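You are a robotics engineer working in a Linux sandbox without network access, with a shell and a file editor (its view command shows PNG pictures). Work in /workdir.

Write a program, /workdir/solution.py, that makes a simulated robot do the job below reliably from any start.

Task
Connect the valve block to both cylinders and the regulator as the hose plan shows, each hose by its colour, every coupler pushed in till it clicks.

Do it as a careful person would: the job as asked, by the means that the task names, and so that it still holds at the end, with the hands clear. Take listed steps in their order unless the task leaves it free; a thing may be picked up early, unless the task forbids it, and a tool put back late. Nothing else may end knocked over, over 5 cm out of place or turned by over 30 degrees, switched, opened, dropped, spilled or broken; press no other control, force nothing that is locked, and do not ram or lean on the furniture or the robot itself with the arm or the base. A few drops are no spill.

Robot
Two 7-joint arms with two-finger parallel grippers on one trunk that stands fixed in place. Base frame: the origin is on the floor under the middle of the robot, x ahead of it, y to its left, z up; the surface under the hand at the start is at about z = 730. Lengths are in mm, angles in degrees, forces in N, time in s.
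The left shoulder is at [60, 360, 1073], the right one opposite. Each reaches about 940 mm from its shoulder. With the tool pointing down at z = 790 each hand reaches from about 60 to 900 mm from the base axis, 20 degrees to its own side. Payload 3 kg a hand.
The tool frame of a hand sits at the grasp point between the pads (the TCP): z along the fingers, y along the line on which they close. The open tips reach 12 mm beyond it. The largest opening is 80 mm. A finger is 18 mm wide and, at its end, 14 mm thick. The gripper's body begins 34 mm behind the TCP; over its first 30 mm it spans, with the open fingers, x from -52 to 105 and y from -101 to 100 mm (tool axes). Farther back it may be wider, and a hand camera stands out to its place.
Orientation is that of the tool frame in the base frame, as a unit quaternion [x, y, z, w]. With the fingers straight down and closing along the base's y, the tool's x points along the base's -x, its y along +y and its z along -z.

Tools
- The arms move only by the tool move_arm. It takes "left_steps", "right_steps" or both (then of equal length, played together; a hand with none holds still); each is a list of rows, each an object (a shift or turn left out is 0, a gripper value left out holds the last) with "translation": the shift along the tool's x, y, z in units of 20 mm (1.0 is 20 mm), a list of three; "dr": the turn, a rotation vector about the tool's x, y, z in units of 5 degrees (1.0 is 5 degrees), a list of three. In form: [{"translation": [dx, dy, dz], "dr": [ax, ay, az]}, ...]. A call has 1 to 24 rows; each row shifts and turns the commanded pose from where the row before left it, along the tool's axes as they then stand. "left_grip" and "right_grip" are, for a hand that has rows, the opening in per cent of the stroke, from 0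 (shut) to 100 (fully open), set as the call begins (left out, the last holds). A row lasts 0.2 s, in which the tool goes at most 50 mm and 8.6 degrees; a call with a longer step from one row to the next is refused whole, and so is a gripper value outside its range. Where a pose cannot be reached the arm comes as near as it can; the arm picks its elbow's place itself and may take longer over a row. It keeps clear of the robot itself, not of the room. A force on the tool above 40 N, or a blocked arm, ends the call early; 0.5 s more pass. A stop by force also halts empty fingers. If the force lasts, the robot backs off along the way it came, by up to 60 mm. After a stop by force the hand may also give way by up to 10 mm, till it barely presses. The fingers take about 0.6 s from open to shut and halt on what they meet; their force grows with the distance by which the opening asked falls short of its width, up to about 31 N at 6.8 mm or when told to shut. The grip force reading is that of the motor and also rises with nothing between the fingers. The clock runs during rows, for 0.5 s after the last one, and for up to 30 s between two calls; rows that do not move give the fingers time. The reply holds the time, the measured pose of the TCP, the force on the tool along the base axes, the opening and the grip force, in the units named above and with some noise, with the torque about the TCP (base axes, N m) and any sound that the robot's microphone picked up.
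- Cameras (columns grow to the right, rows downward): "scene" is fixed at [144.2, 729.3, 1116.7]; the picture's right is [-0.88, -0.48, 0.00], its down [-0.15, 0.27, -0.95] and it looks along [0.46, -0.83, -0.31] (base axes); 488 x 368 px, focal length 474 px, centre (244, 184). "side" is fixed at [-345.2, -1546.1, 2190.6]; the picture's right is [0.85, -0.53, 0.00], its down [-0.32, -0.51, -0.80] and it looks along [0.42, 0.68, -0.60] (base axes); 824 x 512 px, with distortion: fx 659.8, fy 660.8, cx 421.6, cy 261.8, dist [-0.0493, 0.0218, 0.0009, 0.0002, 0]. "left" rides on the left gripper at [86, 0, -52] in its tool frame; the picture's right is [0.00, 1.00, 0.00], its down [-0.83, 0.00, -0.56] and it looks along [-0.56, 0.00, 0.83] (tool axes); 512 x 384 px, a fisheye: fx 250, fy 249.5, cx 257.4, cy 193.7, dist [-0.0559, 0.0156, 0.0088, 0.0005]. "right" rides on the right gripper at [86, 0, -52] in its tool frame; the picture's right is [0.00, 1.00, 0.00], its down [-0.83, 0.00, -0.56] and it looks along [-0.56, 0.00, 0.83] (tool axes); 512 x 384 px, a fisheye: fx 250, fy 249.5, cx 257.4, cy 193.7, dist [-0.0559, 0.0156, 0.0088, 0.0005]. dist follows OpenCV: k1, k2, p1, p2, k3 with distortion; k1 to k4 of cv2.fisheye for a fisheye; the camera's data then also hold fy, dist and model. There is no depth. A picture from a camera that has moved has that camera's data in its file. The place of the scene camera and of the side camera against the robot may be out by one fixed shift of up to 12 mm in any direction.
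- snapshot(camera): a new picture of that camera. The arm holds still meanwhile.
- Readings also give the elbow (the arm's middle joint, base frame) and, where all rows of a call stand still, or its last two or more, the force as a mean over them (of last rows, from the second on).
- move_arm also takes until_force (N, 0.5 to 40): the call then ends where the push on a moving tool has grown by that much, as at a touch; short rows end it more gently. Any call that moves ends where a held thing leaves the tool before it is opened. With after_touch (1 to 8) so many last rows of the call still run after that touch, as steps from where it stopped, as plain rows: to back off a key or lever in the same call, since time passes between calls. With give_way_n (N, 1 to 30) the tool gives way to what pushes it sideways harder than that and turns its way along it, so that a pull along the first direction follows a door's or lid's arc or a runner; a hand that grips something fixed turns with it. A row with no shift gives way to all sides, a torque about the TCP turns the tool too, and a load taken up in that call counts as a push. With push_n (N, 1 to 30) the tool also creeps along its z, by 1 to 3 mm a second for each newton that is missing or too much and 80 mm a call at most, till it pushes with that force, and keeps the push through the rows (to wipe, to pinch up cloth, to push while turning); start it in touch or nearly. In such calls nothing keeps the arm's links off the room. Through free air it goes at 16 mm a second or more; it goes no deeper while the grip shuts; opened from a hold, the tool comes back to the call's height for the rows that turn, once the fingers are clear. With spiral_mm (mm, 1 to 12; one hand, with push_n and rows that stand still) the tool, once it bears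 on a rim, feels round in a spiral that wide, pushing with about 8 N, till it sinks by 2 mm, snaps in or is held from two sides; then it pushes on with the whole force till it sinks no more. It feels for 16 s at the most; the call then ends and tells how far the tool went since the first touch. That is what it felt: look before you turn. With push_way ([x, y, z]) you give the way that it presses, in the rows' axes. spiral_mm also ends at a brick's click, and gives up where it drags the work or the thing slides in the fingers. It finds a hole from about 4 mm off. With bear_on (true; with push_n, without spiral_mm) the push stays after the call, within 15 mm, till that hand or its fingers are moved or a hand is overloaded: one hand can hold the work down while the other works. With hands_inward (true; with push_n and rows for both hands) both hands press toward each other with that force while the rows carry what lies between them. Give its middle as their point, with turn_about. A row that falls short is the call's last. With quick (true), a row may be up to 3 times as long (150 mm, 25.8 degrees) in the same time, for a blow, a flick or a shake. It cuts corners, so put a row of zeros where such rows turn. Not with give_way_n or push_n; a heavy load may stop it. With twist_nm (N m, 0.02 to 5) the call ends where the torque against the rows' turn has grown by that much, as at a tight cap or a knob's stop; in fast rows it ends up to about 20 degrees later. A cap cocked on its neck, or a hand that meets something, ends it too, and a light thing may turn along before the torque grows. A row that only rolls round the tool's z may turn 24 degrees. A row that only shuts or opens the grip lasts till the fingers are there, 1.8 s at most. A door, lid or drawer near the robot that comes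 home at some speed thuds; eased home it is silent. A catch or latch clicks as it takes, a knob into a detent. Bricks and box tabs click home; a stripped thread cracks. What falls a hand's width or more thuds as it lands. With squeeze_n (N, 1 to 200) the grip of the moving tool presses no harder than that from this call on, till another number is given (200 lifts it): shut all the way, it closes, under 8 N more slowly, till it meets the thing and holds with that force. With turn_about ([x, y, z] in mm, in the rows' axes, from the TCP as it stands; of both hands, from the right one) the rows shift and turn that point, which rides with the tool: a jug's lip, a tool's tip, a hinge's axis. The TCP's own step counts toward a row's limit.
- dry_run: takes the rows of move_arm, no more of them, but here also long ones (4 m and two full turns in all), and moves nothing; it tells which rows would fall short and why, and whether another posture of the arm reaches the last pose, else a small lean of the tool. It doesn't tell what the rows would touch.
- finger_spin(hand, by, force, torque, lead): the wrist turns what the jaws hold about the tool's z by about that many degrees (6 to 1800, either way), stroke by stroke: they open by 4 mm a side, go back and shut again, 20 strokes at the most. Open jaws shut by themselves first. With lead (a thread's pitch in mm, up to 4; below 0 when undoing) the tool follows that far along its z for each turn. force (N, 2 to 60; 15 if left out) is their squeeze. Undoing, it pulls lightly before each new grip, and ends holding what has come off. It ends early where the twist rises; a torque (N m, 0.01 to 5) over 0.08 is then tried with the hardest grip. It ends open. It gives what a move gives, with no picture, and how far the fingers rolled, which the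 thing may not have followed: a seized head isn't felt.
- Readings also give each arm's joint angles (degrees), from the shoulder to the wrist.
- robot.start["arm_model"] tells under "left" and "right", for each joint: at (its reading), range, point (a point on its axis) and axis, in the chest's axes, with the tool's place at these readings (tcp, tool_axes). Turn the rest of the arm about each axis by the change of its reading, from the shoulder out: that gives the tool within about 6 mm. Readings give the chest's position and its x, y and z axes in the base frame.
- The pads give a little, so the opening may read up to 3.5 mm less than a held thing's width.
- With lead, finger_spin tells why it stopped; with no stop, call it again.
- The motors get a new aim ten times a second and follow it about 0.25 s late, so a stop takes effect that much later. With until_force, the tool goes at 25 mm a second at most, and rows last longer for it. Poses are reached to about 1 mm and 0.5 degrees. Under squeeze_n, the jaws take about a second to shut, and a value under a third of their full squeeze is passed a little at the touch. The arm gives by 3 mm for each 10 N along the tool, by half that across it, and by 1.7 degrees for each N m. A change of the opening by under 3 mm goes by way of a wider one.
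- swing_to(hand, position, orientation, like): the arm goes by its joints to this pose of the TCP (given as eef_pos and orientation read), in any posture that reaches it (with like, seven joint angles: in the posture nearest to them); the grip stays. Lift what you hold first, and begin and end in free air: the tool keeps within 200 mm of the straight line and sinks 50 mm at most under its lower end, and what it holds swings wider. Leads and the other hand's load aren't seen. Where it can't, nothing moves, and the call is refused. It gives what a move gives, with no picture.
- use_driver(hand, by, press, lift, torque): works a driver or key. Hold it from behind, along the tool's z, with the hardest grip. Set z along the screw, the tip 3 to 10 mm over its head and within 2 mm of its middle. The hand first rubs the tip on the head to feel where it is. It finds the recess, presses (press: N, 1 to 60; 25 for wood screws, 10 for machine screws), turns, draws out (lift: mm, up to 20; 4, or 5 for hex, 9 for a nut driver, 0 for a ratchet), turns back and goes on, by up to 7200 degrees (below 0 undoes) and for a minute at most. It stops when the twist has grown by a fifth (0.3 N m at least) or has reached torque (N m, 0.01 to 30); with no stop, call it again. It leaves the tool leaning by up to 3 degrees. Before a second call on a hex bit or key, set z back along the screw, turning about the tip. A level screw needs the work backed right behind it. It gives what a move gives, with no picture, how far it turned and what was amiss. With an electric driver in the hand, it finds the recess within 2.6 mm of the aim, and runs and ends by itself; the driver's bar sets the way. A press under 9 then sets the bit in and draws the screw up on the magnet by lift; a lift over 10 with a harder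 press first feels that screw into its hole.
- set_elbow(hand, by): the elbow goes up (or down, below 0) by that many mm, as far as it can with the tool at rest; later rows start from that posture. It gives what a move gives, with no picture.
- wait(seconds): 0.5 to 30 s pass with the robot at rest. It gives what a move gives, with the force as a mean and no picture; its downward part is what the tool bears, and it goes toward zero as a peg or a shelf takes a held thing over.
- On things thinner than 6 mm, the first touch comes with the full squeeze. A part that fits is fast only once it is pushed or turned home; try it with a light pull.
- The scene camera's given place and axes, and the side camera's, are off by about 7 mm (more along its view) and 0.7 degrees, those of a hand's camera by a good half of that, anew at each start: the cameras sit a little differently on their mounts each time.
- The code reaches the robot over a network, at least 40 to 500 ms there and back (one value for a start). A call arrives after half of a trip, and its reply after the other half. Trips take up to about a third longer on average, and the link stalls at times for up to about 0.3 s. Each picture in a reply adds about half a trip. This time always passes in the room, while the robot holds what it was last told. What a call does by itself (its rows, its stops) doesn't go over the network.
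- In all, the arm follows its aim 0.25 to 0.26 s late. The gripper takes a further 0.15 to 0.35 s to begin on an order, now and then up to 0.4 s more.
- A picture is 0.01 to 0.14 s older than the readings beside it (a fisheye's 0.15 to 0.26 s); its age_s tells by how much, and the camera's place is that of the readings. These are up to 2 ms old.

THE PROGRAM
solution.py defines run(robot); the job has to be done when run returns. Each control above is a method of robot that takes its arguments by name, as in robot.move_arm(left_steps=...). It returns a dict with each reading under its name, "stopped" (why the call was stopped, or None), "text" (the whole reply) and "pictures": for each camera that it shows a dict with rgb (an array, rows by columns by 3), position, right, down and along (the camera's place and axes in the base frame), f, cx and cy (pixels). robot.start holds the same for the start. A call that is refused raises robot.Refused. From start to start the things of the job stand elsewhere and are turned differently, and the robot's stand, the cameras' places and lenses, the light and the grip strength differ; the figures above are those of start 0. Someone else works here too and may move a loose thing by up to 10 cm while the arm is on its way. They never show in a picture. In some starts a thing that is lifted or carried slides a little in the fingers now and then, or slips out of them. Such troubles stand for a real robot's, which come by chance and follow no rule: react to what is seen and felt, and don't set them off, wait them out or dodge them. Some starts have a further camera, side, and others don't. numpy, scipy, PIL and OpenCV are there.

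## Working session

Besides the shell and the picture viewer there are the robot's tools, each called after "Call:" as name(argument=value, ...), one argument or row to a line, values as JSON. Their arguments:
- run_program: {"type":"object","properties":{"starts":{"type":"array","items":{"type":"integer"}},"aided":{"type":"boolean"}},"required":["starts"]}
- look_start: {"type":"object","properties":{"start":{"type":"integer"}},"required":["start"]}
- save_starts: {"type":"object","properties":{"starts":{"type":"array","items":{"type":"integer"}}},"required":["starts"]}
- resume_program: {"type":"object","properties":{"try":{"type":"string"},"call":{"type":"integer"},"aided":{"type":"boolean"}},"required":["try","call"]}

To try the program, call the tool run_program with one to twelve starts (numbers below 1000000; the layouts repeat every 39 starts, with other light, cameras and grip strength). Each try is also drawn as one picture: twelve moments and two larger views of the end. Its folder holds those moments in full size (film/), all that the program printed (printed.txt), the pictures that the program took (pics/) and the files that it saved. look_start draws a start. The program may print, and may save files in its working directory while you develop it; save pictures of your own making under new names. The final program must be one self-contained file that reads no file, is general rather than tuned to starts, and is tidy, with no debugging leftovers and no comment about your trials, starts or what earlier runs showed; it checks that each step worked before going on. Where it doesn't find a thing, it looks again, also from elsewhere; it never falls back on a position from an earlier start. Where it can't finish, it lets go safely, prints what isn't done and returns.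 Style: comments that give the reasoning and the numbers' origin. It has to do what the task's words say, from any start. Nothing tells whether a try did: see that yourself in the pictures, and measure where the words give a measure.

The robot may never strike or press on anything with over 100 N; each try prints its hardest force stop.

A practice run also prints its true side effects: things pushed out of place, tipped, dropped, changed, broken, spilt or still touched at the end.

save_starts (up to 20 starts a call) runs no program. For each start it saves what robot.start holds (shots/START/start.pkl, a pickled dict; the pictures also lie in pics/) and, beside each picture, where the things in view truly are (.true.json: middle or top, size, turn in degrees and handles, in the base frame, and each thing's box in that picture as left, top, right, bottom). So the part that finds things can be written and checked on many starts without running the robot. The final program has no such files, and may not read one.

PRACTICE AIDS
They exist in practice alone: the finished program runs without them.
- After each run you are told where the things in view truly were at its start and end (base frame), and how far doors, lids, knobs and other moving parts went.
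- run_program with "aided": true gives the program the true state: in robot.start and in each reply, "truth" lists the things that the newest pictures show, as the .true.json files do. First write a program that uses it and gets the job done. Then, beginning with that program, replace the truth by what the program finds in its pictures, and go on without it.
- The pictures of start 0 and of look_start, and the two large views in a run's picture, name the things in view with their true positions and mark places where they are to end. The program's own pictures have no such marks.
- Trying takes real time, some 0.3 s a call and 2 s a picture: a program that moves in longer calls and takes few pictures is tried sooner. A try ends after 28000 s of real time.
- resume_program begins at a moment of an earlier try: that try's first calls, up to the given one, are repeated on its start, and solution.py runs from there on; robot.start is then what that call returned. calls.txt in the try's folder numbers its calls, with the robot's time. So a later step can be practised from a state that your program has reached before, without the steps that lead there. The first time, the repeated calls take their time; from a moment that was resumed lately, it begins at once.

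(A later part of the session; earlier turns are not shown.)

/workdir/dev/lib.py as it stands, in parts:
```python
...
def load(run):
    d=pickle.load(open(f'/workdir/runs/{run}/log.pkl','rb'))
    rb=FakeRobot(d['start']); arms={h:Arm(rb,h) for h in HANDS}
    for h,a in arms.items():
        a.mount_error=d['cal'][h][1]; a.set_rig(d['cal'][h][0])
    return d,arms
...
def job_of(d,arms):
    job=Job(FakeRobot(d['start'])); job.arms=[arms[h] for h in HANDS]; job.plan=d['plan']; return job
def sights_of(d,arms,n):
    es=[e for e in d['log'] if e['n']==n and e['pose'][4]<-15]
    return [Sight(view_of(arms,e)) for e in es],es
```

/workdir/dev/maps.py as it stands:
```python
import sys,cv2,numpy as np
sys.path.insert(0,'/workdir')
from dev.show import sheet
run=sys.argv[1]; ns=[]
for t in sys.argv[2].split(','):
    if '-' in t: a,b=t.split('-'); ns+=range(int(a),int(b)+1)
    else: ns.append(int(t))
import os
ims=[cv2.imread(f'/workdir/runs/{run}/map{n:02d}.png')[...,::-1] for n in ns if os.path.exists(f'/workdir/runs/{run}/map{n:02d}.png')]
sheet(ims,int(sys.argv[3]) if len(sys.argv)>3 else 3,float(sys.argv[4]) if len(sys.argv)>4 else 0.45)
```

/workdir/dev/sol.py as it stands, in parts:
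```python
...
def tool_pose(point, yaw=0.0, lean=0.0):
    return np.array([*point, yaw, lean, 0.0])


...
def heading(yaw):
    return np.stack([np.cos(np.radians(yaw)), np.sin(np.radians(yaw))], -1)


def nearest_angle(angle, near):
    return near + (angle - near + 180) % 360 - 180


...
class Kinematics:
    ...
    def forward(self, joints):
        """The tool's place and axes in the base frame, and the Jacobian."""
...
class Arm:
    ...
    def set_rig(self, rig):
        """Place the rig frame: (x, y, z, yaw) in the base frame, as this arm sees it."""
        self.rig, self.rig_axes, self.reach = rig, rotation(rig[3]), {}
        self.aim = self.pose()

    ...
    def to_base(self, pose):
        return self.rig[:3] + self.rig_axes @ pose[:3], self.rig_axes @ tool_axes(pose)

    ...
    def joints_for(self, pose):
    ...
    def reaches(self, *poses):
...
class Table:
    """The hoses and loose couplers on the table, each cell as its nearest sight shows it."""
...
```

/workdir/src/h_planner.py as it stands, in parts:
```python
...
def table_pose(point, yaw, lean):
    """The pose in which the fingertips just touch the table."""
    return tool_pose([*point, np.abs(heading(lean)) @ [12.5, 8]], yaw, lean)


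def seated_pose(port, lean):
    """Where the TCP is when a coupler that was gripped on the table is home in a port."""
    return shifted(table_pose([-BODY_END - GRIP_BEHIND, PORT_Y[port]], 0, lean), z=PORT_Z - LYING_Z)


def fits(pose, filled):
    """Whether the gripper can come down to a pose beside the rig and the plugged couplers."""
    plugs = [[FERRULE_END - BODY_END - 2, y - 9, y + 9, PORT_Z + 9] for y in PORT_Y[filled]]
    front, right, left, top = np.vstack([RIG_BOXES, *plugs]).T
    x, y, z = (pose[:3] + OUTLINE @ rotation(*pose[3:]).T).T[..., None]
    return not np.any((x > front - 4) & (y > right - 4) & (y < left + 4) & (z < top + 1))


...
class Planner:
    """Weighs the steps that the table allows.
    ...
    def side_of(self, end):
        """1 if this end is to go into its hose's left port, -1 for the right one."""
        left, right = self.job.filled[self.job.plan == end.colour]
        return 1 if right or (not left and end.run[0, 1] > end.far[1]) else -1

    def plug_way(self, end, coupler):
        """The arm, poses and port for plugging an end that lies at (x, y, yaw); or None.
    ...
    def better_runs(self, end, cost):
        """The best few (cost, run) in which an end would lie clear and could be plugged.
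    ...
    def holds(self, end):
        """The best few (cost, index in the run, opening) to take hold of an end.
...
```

```bash
cd /workdir; tail -30 runs/014_start28/detail.txt | cut -c1-330; tail -5 runs/014_start28/calls.txt | cut -c1-200
```

```text
  plan ('shift', 'black', 'right', 7.1, [-364, -364, 63, 0]) cpu 1.6
  plan ('shift', 'black', 'right', 7.1, [-364, -364, 63, 0]) cpu 1.6
STEP 20 shift black right None [-364, -364, 12, 63, 0, 0] [-267, -311, 12, 105, 0, 0]
     1913.0 r 11 {} 26.0 [-363.6, -362.4, 127.1, 62.9, 0.1, -0.1] F [0.4, 0.1, 0.0] w 26.0 j [36, -22, -55, 174, -44, 26, -39] right joints allow a turn about the tool's z of: [160.0, -60.0] | stops so far: 1, the hardest at 40 N
     1914.3 r 5 {} None [-363.7, -361.6, 81.3, 62.7, 0.1, -0.1] F [-0.7, -0.6, 0.3] w 26.0 j [69, -4, -83, 174, -30, 8, -47] right hand out of reach, approached as far as the arm can: row 3 (row 3: the arm would meet the robot's body; short by 4.0 mm and 0.0 degrees) | right joints allow a turn about the tool's z of: [160.0, 0.0
     1915.7 r 3 {} 32.0 [-363.8, -361.4, 81.3, 62.7, 0.1, -0.1] F [0.1, 0.2, -0.2] w 31.9 j [69, -4, -83, 174, -30, 8, -46] right joints allow a turn about the tool's z of: [160.0, 0.0] | stops so far: 1, the hardest at 40 N
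     1916.9 r 3 {} None [-363.4, -363.0, 106.1, 62.9, 0.1, -0.1] F [0.4, 0.2, -0.1] w 31.9 j [48, -16, -68, 173, -49, 20, -35] right joints allow a turn about the tool's z of: [160.0, -10.0] | stops so far: 1, the hardest at 40 N
     1917.9 r 2 {} None [-362.1, -363.7, 150.7, 62.9, 0.1, -0.1] F [0.0, 0.0, -0.3] w 31.9 j [38, -32, -58, 173, -50, 37, -35] right joints allow a turn about the tool's z of: [160.0, -50.0] | stops so far: 1, the hardest at 40 N
     1921.1 r 13 {} None [-290.4, -270.1, 259.7, 0.4, -20.0, -0.0] F [0.2, 0.1, 0.1] w 31.9 j [52, -18, -42, 144, -8, 70, 18] right joints allow a turn about the tool's z of: [100.0, -270.0] | stops so far: 1, the hardest at 40 N
     1924.1 r 8 {} None [-78.1, -272.5, 260.4, 0.3, -20.0, 0.1] F [0.4, 0.3, -0.1] w 31.9 j [43, 28, -44, 99, 19, 82, -7] right joints allow a turn about the tool's z of: [150.0, -210.0] | stops so far: 1, the hardest at 40 N
     1929.8 l 8 {} None [-291.6, 209.2, 255.3, -0.0, -20.1, 0.0] F [-1.0, 0.0, 0.1] w 22.0 j [22, -8, 0, 139, 8, 68, 18] left joints allow a turn about the tool's z of: [230.0, -100.0] | stops so far: 1, the hardest at 40 N
     1930.6 l 1 {} None [-290.7, 209.6, 261.0, 0.0, -20.1, 0.2] F [-1.1, -0.4, -0.2] w 22.0 j [22, -9, 0, 139, 8, 69, 18] left joints allow a turn about the tool's z of: [230.0, -100.0] | stops so far: 1, the hardest at 40 N
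  plan ('shift', 'black', 'right', 10.5, [-349, -334, 64, 0]) cpu 1.0
     1934.7 r 9 {} None [-290.2, -334.2, 152.3, -0.1, -20.0, -0.4] F [-0.4, 0.2, -0.2] w 31.9 j [3, -1, -2, 149, 0, 52, 1] right joints allow a turn about the tool's z of: [110.0, -210.0] | stops so far: 1, the hardest at 40 N
  plan ('shift', 'black', 'right', 10.5, [-349, -333, 63, 0]) cpu 1.0
  plan ('shift', 'black', 'right', 10.5, [-349, -333, 63, 0]) cpu 1.1
  plan ('shift', 'black', 'right', 10.5, [-349, -333, 63, 0]) cpu 1.0
  plan ('shift', 'black', 'right', 10.5, [-349, -333, 63, 0]) cpu 1.2
  plan ('shift', 'black', 'right', 10.5, [-349, -333, 63, 0]) cpu 1.2
  plan ('shift', 'black', 'right', 10.5, [-349, -333, 63, 0]) cpu 1.0
  plan ('shift', 'black', 'right', 10.5, [-349, -333, 63, 0]) cpu 1.1
  plan ('shift', 'black', 'right', 10.5, [-349, -333, 63, 0]) cpu 1.3
  plan ('shift', 'black', 'right', 10.5, [-349, -333, 63, 0]) cpu 1.2
  plan ('shift', 'black', 'right', 10.5, [-349, -333, 63, 0]) cpu 1.3
  plan ('shift', 'black', 'right', 10.5, [-349, -333, 63, 0]) cpu 1.4
  plan ('shift', 'black', 'right', 10.5, [-349, -333, 63, 0]) cpu 1.3
  plan ('shift', 'black', 'right', 10.5, [-349, -333, 63, 0]) cpu 1.2
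  plan ('shift', 'black', 'right', 10.5, [-349, -333, 63, 0]) cpu 1.4
  plan ('shift', 'black', 'right', 10.5, [-349, -333, 63, 0]) cpu 1.4
  plan ('shift', 'black', 'right', 10.5, [-349, -333, 63, 0]) cpu 1.5
903 1956.5 s snapshot
904 1958.3 s snapshot
905 1960.4 s snapshot
906 1962.4 s snapshot
907 1964.5 s snapshot
```

```bash
cd /workdir; python dev/maps.py 014_start1 0-28 4 0.4; cp view/a.png view/a1.png; python dev/maps.py 014_start10 0-29 4 0.4; cp view/a.png view/a2.png
```

```text
(no output)
```

View /workdir/view/a1.png

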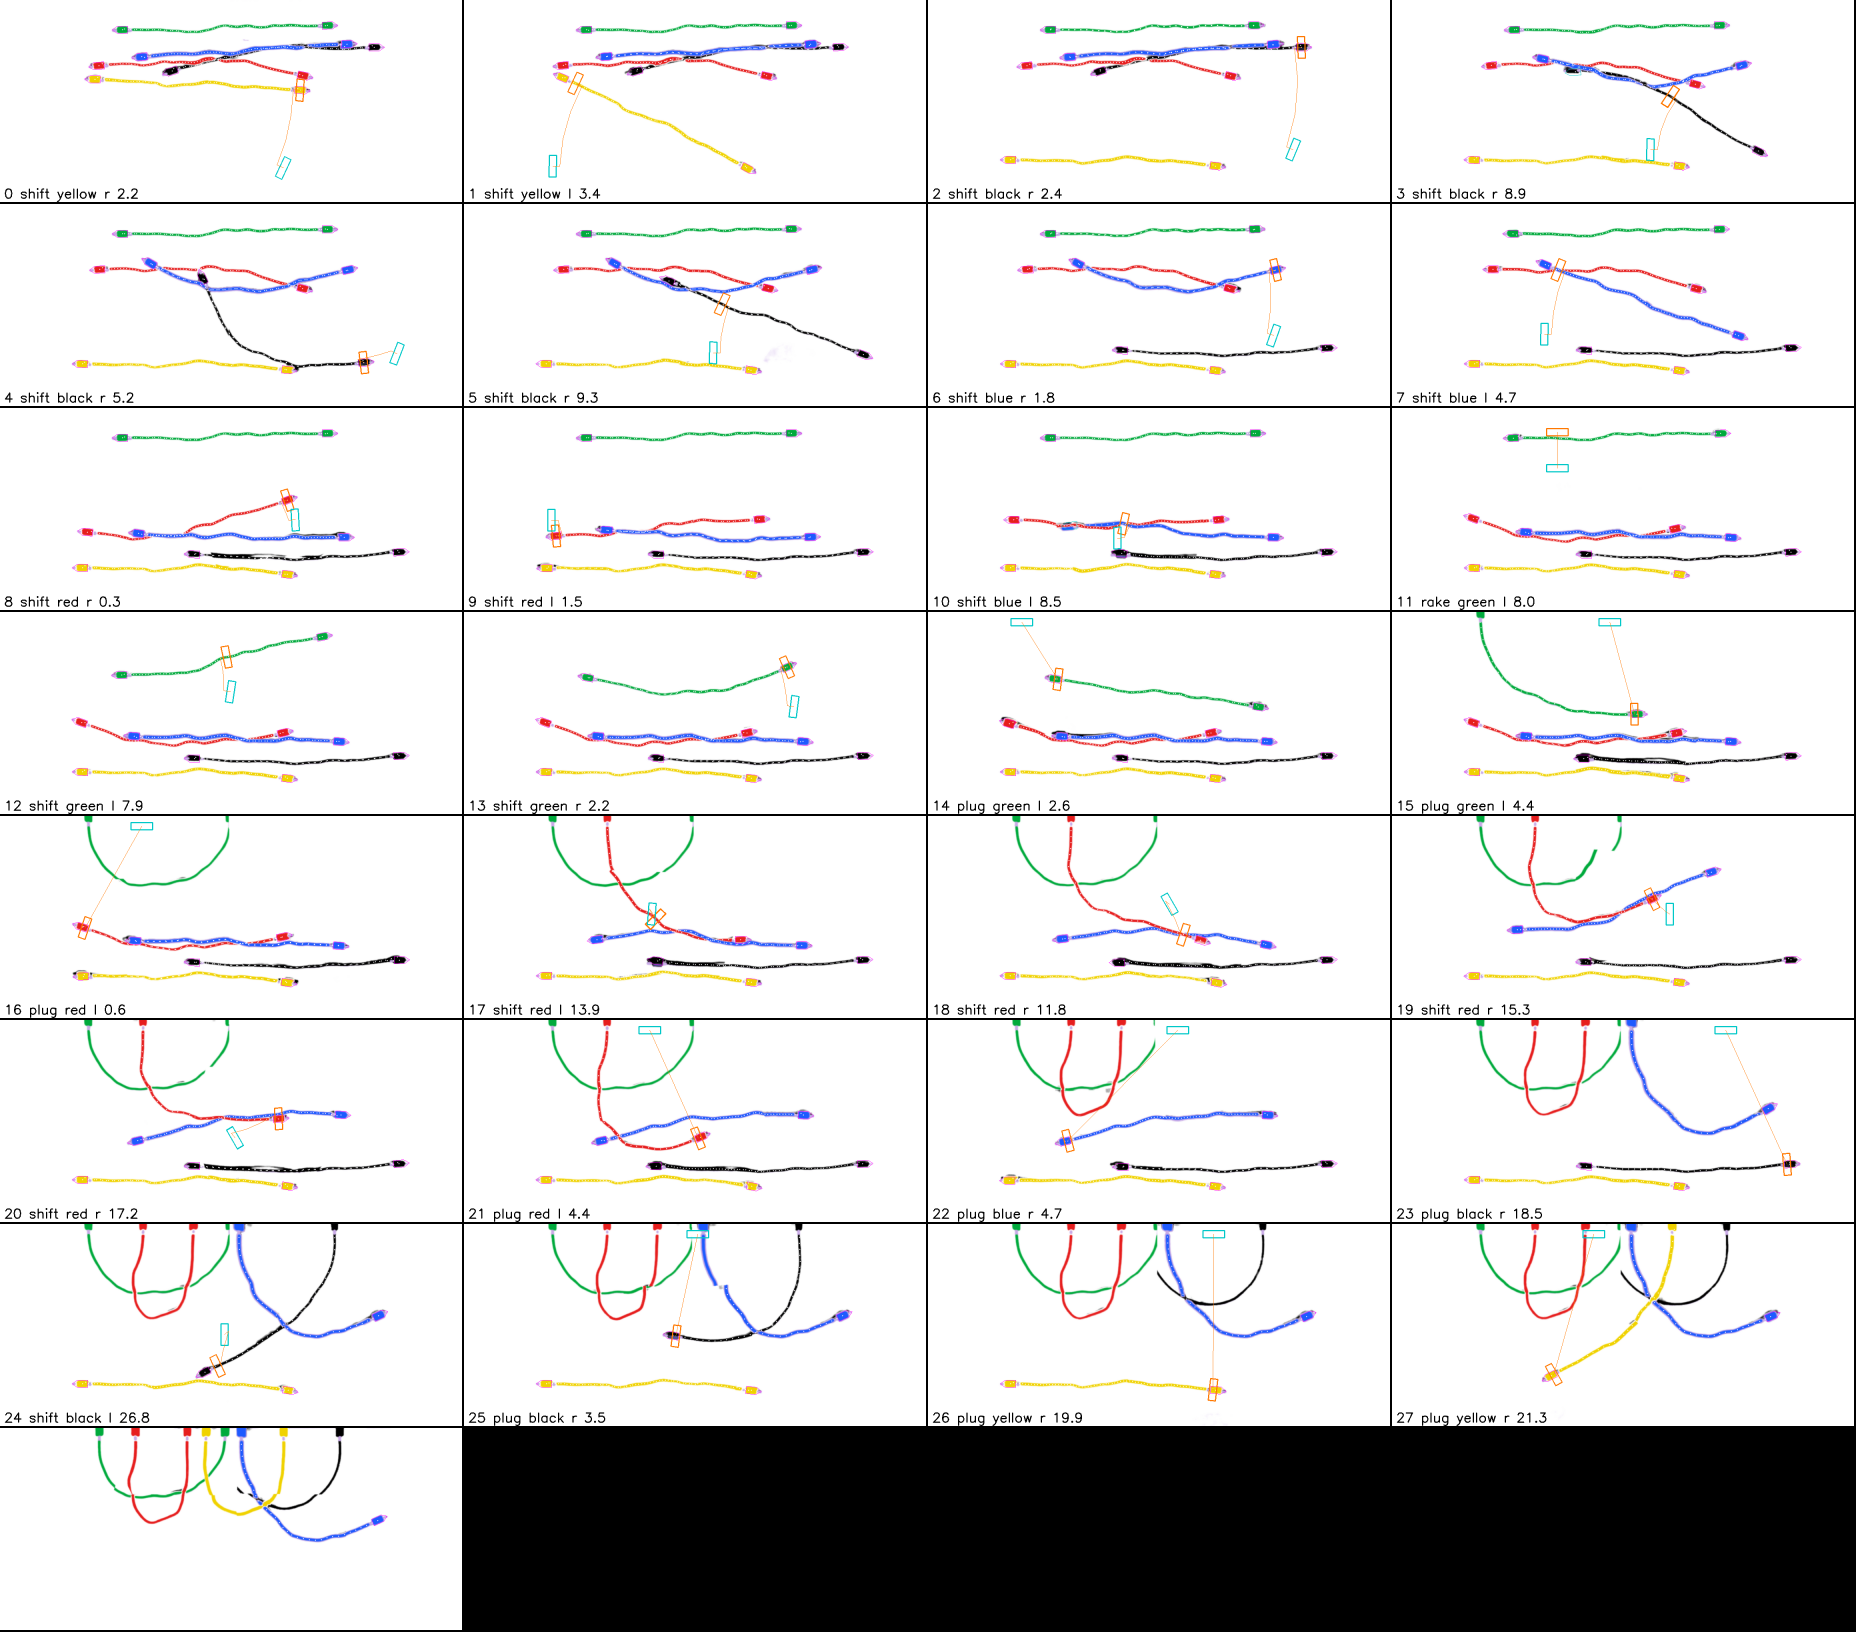

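View /workdir/view/a2.png

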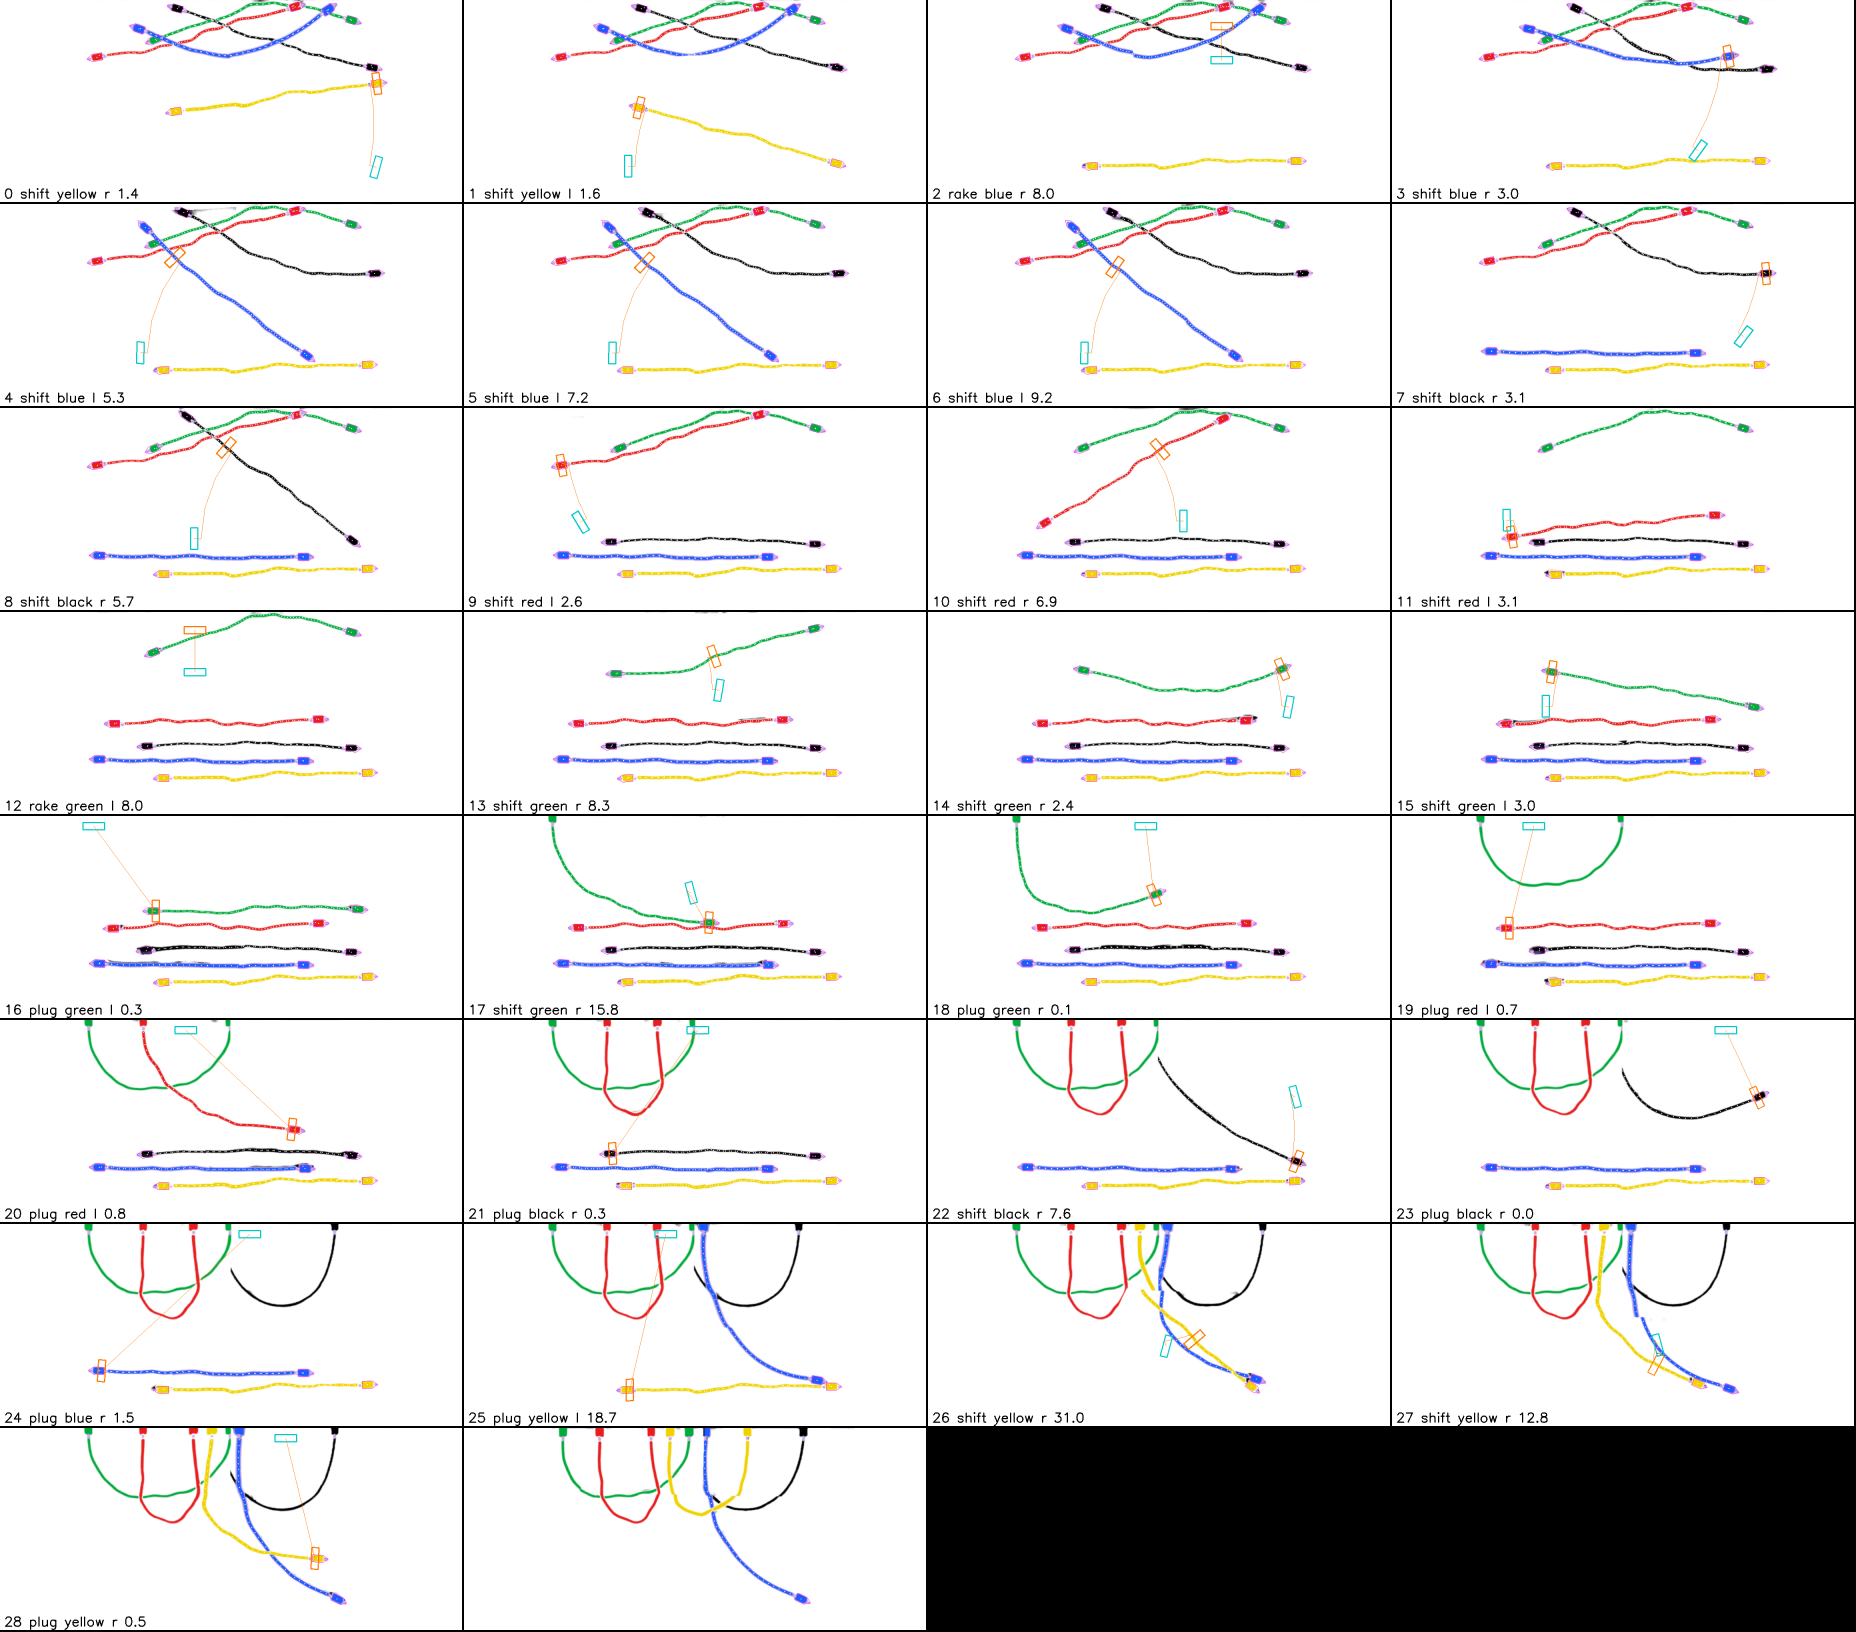

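```bash
cd /workdir; cat > dev/t30.py <<'E'
from dev.lib import *
for run in ('014_start1','014_start10','014_start3','014_start31','014_start33'):
    d,arms=load(run)
    a=arms['right']; print(run,a.rig)
    for lean in (15,12,10,6):
        p=seated_pose(9,lean); 
        start = tool_pose((a.kinematics.tcp - a.rig[:3]) @ a.rig_axes)
        print(lean,a.reaches(p),np.round(a.to_base(p)[0]),None if a.joints_for(p) is None else np.degrees(a.joints_for(p)).round(), fits(p,np.zeros(10,bool)))
print(np.degrees(a.kinematics.limits))
E
python -m dev.t30; for s in 3 31 33; do grep -A14 "plug blue right 9" runs/014_start$s/detail.txt | tail -8| cut -c1-170; done
```

```text
014_start1 [ 7.09800160e+02  3.17187287e+01  7.29990337e+02 -1.33856547e-02]
15 True [ 690. -373.  782.] [ -1.  37.   0. 118.   2.   9.  -3.] False
12 True [ 690. -373.  781.] [ -1.  37.   0. 116.   1.  14.  -2.] False
10 True [ 690. -373.  781.] [ -1.  38.   0. 115.   1.  17.  -2.] False
6 True [ 690. -373.  781.] [ -1.  38.   0. 112.   0.  24.  -1.] False
014_start10 [ 7.08863630e+02 -1.85216877e+01  7.30012392e+02  1.80590273e-01]
15 True [ 690. -424.  782.] [ -5.  38.   0. 117.   8.  10. -13.] False
12 True [ 690. -424.  781.] [ -6.  38.   0. 116.   5.  15. -10.] False
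10 True [ 690. -424.  781.] [ -6.  38.   0. 114.   3.  18.  -9.] False
6 True [ 690. -424.  781.] [ -6.  38.   0. 112.   2.  24.  -7.] False
014_start3 [ 7.10011774e+02 -1.89592635e+01  7.29991593e+02 -2.99371130e-03]
15 True [ 690. -424.  782.] [ -5.  38.   0. 117.   8.  10. -13.] False
12 True [ 690. -424.  781.] [ -6.  38.   0. 116.   5.  15. -10.] False
10 True [ 690. -424.  781.] [ -6.  38.   0. 114.   3.  18.  -9.] False
6 True [ 690. -424.  781.] [ -6.  38.   0. 112.   1.  24.  -7.] False
014_start31 [ 7.60499527e+02 -1.19764481e+02  7.29982640e+02 -2.67530822e-01]
15 True [ 739. -525.  782.] [-13.  45.   0. 102.  10.  19. -23.] False
12 True [ 739. -525.  781.] [-14.  46.   0. 100.   7.  23. -20.] False
10 True [ 739. -525.  781.] [-14.  46.   0.  98.   5.  26. -18.] False
6 True [ 739. -525.  781.] [-14.  47.   0.  95.   3.  32. -16.] False
014_start33 [ 7.10380004e+02 -1.95462099e+01  7.30000202e+02 -1.14923496e-01]
15 True [ 690. -425.  782.] [ -5.  38.   0. 117.   8.  10. -12.] False
12 True [ 690. -425.  781.] [ -6.  38.   0. 116.   5.  15. -10.] False
10 True [ 690. -425.  781.] [ -6.  38.   0. 114.   3.  18.  -9.] False
6 True [ 690. -425.  781.] [ -6.  38.   0. 112.   1.  24.  -7.] False
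[[-164.  164.]
 [ -99.   99.]
 [-164.  164.]
 [   6.  174.]
 [-164.  164.]
 [ -33.  179.]
 [-209.  119.]]
     1345.7 r 8 {'until_force': 6} None [-37.2, -405.0, 52.1, 0.1, 14.8, -0.0] F [-0.0, 0.4, -0.6] w 16.1 j [-12, 36, 5, 121, -5, 8, -3] right joints allow a turn about t
     1346.5 r 1 {} None [-38.8, -405.4, 51.5, 0.1, 14.8, -0.0] F [-0.5, 0.4, -0.3] w 16.1 j [-12, 36, 5, 121, -5, 8, -3] right joints allow a turn about the tool's z of: 
     1352.0 r 3 {'push_n': 20, 'spiral_mm': 7} None [-19.8, -404.9, 51.7, -0.0, 13.4, 0.1] F [-6.7, 0.5, 0.7] w 16.1 j [-11, 38, 5, 116, -5, 12, -3] right joints allow a 
     1353.4 r 3 {} 22.1 [-19.8, -404.9, 51.7, -0.0, 13.4, 0.1] F [-0.1, -0.1, 0.1] w 21.8 j [-11, 38, 5, 116, -5, 12, -3] right joints allow a turn about the tool's z of:
     1354.7 r 3 {} None [-19.6, -404.7, 76.3, -0.0, 13.4, 0.1] F [-0.5, -0.6, 0.2] w 21.8 j [-12, 34, 5, 118, -5, 15, -3] right joints allow a turn about the tool's z of:
     1355.9 r 3 {} None [-20.6, -405.7, 149.1, -0.0, 13.4, 0.1] F [-0.7, -0.9, -1.4] w 21.8 j [-13, 25, 7, 119, -3, 22, -4] right joints allow a turn about the tool's z o
     1358.0 r 7 {} None [-79.5, -270.6, 259.8, 0.1, -20.0, -0.1] F [-0.8, 0.4, 0.4] w 21.8 j [-3, 21, 11, 100, -1, 79, 8] right joints allow a turn about the tool's z of:
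     1361.0 r 8 {} None [-291.9, -270.1, 260.1, 0.1, -19.9, -0.1] F [-0.6, -0.0, -0.3] w 21.8 j [-2, -14, 12, 144, 6, 70, 6] right joints allow a turn about the tool's z 
     1272.9 r 21 {} None [-49.7, -406.3, 78.4, -0.2, 15.4, 0.2] F [0.5, -0.9, -0.5] w 15.7 j [-11, 38, -3, 110, 17, 18, -28] right joints allow a turn about the tool's z 
     1275.2 r 8 {'until_force': 6} None [-39.1, -405.1, 50.5, -0.2, 15.3, 0.2] F [0.5, 0.1, -0.3] w 15.7 j [-11, 43, -2, 106, 17, 17, -28] right joints allow a turn about
     1276.0 r 1 {} None [-38.4, -406.2, 52.4, -0.2, 15.3, 0.2] F [-0.7, -0.1, 0.3] w 15.7 j [-11, 43, -2, 106, 17, 17, -28] right joints allow a turn about the tool's z o
     1276.8 r 1 {} None [-39.0, -405.0, 52.4, -0.2, 15.3, 0.2] F [0.6, -0.1, -0.2] w 15.7 j [-11, 43, -2, 106, 17, 17, -28] right joints allow a turn about the tool's z o
     1281.1 r 3 {'push_n': 20, 'spiral_mm': 7} None [-18.5, -404.3, 52.1, 0.2, 14.4, 0.4] F [-5.6, 1.0, 0.8] w 15.7 j [-10, 46, -3, 100, 16, 21, -26] right joints allow a
     1282.7 r 3 {} 22 [-18.5, -404.3, 52.1, 0.2, 14.4, 0.4] F [-0.1, 0.4, -0.1] w 21.9 j [-10, 46, -3, 100, 16, 21, -26] right joints allow a turn about the tool's z of: 
     1283.9 r 3 {} None [-18.5, -404.2, 76.0, 0.2, 14.4, 0.5] F [0.1, 1.0, -0.4] w 21.9 j [-10, 43, -4, 102, 16, 23, -26] right joints allow a turn about the tool's z of:
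     1285.2 r 3 {} None [-18.5, -404.2, 151.0, 0.2, 14.4, 0.4] F [0.2, 0.8, 0.0] w 21.9 j [-8, 34, -6, 103, 14, 29, -24] right joints allow a turn about the tool's z of: 
     1487.3 r 23 {} None [-50.0, -406.3, 78.4, -0.1, 14.8, -0.2] F [0.1, 0.5, -0.5] w 15.8 j [8, 32, -11, 124, 29, 12, -28] right joints allow a turn about the tool's z o
     1489.9 r 8 {'until_force': 6} None [-39.0, -404.2, 51.0, -0.1, 14.8, -0.2] F [0.0, -0.6, -0.9] w 15.8 j [6, 37, -9, 120, 30, 10, -29] right joints allow a turn about
     1490.8 r 1 {} None [-39.2, -405.6, 52.2, -0.1, 14.8, -0.2] F [-0.7, 0.6, -0.5] w 15.8 j [6, 36, -9, 120, 30, 10, -29] right joints allow a turn about the tool's z of
     1495.3 r 3 {'push_n': 20, 'spiral_mm': 7} None [-17.8, -404.5, 52.4, 0.1, 14.0, 0.4] F [-5.3, 1.0, 0.7] w 15.7 j [6, 39, -10, 115, 28, 14, -27] right joints allow a 
     1497.0 r 3 {} 22 [-17.8, -404.6, 52.4, 0.1, 14.0, 0.4] F [-0.2, 0.2, -0.0] w 21.9 j [6, 39, -10, 115, 28, 14, -27] right joints allow a turn about the tool's z of: [
     1498.2 r 3 {} None [-17.0, -404.5, 76.6, 0.1, 14.0, 0.4] F [-0.1, 0.8, -0.6] w 21.9 j [8, 36, -12, 116, 27, 16, -26] right joints allow a turn about the tool's z of:
     1499.5 r 3 {} None [-16.3, -404.6, 150.3, -0.0, 14.0, 0.4] F [0.2, -0.9, 0.4] w 21.9 j [12, 27, -17, 118, 21, 24, -21] right joints allow a turn about the tool's z o
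     1501.6 r 7 {} None [-79.8, -268.9, 262.2, 0.1, -20.0, -0.4] F [-0.5, 0.3, 0.8] w 21.9 j [23, 22, -19, 100, 8, 80, 1] right joints allow a turn about the tool's z of:
```

```bash
cd /workdir; cat > dev/t30.py <<'E'
from dev.lib import *
for run,n in (('014_start1',28),('014_start1',23),('014_start10',29),('014_start10',25)):
    d,arms=load(run)
    job=job_of(d,arms); sights,es=sights_of(d,arms,n); job.filled=es[0]['filled']; job.lanes=None
    T=Table(sights[:5],job.plan,job.filled); P=Planner(job,T)
    for e in T.hoses[3]:
        print(run,n,e.run[0].round(),e.seen,e.far,P.side_of(e),P.plug_way(e,e.run[0]))
        side=P.side_of(e); yaw=nearest_angle(e.run[0,2],110*side)
        w=table_pose(e.run[0,:2]-7*heading(yaw),yaw,15); print(w.round(),fits(w,job.filled),[a.reaches(w) for a in job.arms],[a.reaches(seated_pose(9,15)) for a in job.arms])
        print(len(P.better_runs(e,0)),P.holds(e))
E
python -m dev.t30
```

```text
014_start1 28 [-226. -402.  -66.] True [-13. -80.] -1 None
[-228. -396.   14.  -66.   15.    0.] True [False, False] [False, True]
0 [(np.float32(1.0078013), 0, 26.0), (np.float32(2.7649655), 8, 18.0), (np.float32(2.8986597), 15, 18.0), (np.float32(3.8996778), 22, 18.0), (np.float32(4.694066), 29, 18.0)]
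014_start1 23 [-216. -396.  -62.] True [-13. -80.] -1 None
[-220. -390.   14.  -62.   15.    0.] True [False, False] [False, True]
0 [(np.float32(0.8248032), 0, 26.0), (np.float32(2.3707492), 10, 18.0), (np.float32(3.1920059), 17, 18.0), (np.float32(4.0489044), 24, 18.0), (np.float32(4.9548445), 31, 18.0)]
014_start10 29 [-422. -297. -115.] True [-13. -80.] -1 None
[-419. -291.   14. -115.   15.    0.] True [True, False] [False, True]
0 [(np.float32(0.10847621), 0, 26.0), (np.float32(1.9512501), 7, 18.0), (np.float32(2.7802882), 14, 18.0), (np.float32(3.6567512), 21, 18.0), (np.float32(4.5309725), 28, 18.0)]
014_start10 25 [-385. -338. -100.] True [-13. -80.] -1 None
[-384. -331.   14. -100.   15.    0.] True [False, False] [False, True]
0 [(np.float32(3.1790524), 17, 18.0), (np.float32(4.0520663), 24, 18.0), (np.float32(4.91209), 31, 18.0), (np.float32(5.328719), 0, 26.0), (np.float32(5.7859073), 38, 18.0)]
```

```bash
cd /workdir; cat > dev/t31.py <<'E'
from dev.lib import *
d,arms=load('014_start1'); a=arms['right']; K=a.kinematics
def solve(pose,swivel,seed=None):
    start = tool_pose((K.tcp - a.rig[:3]) @ a.rig_axes)
    way=[a.to_base(s) for s in np.linspace(start,pose,15)[1:]]
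    joints, free = K.at.copy(), [0,1,3,4,5,6]
    scale=np.array([1,1,1,300,300,300])
    for count,(place,axes) in enumerate(way+way[-1:]*10,1):
        joints[2]=np.radians(swivel)*min(count/len(way),1)
        tcp,tool,J=K.forward(joints)
        miss=scale*np.r_[place-tcp,Rotation.from_matrix(axes@tool.T).as_rotvec()]
        J=scale[:,None]*J[:,free]
        joints[free]+=np.clip(np.linalg.solve(J.T@J+100*np.eye(6),J.T@miss),-.5,.5)
    return np.degrees(joints).round(),round(np.linalg.norm(miss),1)
for p in ([-228,-396,-66],[-320,-280,-90],[-410,-280,-90],[-385,-335,-100]):
    print(p)
    for sw in (-90,-70,-45,-20,0,20,45,70):
        print('  ',sw,*solve(table_pose(p[:2],p[2],15),sw))
E
python -m dev.t31
```

```text
[-228, -396, -66]
   -90 [ 92.  25. -90. 163.  -6.  12.  63.] 196.0
   -70 [110. 122. -70. 144. 117.  92.  28.] 13.7
   -45 [ 58.  36. -45. 160.  -9. -12.  81.] 62.4
   -20 [ 16.  27. -20. 145. -60.   5. 124.] 0.0
   0 [ -5.  26.   0. 143. -75.  14. 134.] 0.0
   20 [-26.  28.  20. 142. -83.  22. 137.] 0.0
   45 [-52.  37.  45. 142. -92.  37. 138.] 0.0
   70 [ -82.   78.   70.  144. -111.   78.  131.] 0.0
[-320, -280, -90]
   -90 [103.  15. -90. 153. -53.  11. 159.] 195.6
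   -70 [ 85.  12. -70. 165. -29.  17. 143.] 136.0
   -45 [ 87.  37. -45. 153.  57.  18.  79.] 0.0
   -20 [ 40.  22. -20. 156. -36.  11. 147.] 0.0
   0 [ 16.  21.   0. 153. -55.  18. 160.] 0.0
   20 [ -6.  23.  20. 151. -66.  24. 167.] 0.0
   45 [-34.  31.  45. 150. -78.  37. 173.] 0.0
   70 [ -66.   73.   70.  150. -101.   81.  174.] 0.0
[-410, -280, -90]
   -90 [125.  24. -90. 184. -18. -12. 139.] 160.6
   -70 [ 93.  18. -70. 170. -34.   7. 152.] 128.6
   -45 [ 76.  23. -45. 171. -23.  -2. 144.] 38.6
   -20 [ 41.  18. -20. 165. -62.   9. 173.] 0.0
   0 [ 19.  17.   0. 163. -72.  15. 180.] 0.0
   20 [ -3.  18.  20. 162. -78.  21. 184.] 0.0
   45 [-32.  26.  45. 162. -85.  33. 186.] 0.0
   70 [ -74.   80.   70.  163. -107.   90.  181.] 16.4
[-385, -335, -100]
   -90 [100.  18. -90. 179. -36.   2. 148.] 233.2
   -70 [ 67.  14. -70. 169. -35.   6. 149.] 86.6
   -45 [ 64.  23. -45. 171. -23.  -2. 141.] 31.4
   -20 [ 28.  18. -20. 164. -63.   9. 172.] 0.0
   0 [  6.  17.   0. 162. -72.  15. 178.] 0.0
   20 [-16.  19.  20. 161. -79.  21. 182.] 0.0
   45 [-44.  26.  45. 161. -86.  33. 184.] 0.0
   70 [ -86.   81.   70.  162. -108.   91.  178.] 14.2
```

```bash
cd /workdir; cat > dev/t31.py <<'E'
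from dev.lib import *
d,arms=load('014_start1'); a=arms['right']; K=a.kinematics
for x0,y0 in ((710,80),(710,-20),(710,-120)):
    a.set_rig(np.array([x0,y0,730,0.]))
    print(x0,y0,'y=',list(range(-150,-551,-50)))
    for x in range(-100,-381,-40):
        row=[]
        for y in range(-150,-551,-50):
            m=None
            for yaw in range(-20,-131,-5):
                if a.joints_for(table_pose([x,y],yaw,15)) is None: break
                m=yaw
            row.append(m)
        print(x,row)
E
python -m dev.t31
```

```text
710 80 y= [-150, -200, -250, -300, -350, -400, -450, -500, -550]
-100 [-105, -110, -115, -120, -125, -130, -130, -130, -130]
-140 [-105, -110, -115, -120, -125, -130, -130, -130, -130]
-180 [-100, -105, -115, -120, -125, -45, -55, -55, -130]
-220 [-100, -105, -25, None, None, -25, -30, -35, -40]
-260 [-100, None, None, None, -30, -40, -50, -55, -55]
-300 [None, None, None, -30, -45, -55, -65, -70, -75]
-340 [None, None, -25, -40, -50, None, None, None, None]
-380 [None, None, -30, -30, None, None, None, None, None]
710 -20 y= [-150, -200, -250, -300, -350, -400, -450, -500, -550]
-100 [-115, -120, -125, -130, -130, -130, -130, -130, -130]
-140 [-115, -120, -125, -130, -130, -130, -130, -130, -130]
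-180 [-115, -120, -125, -45, -55, -55, -130, -130, -130]
-220 [-25, None, None, -25, -30, -35, -40, -60, -80]
-260 [None, None, -30, -40, -50, -55, -55, -55, -55]
-300 [None, -30, -45, -55, -65, -70, -75, -75, -70]
-340 [-25, -40, -50, None, None, None, None, -90, -85]
-380 [-30, -30, None, None, None, None, None, None, -100]
710 -120 y= [-150, -200, -250, -300, -350, -400, -450, -500, -550]
-100 [-125, -130, -130, -130, -130, -130, -130, -130, -130]
-140 [-125, -130, -130, -130, -130, -130, -130, -130, -130]
-180 [-125, -45, -55, -55, -130, -130, -130, -130, -130]
-220 [None, -25, -30, -35, -40, -60, -80, -130, -130]
-260 [-30, -40, -50, -55, -55, -55, -55, -80, None]
-300 [-45, -55, -65, -70, -75, -75, -70, -65, -85]
-340 [-50, None, None, None, None, -90, -85, -80, -75]
-380 [None, None, None, None, None, None, -100, -95, -85]
```

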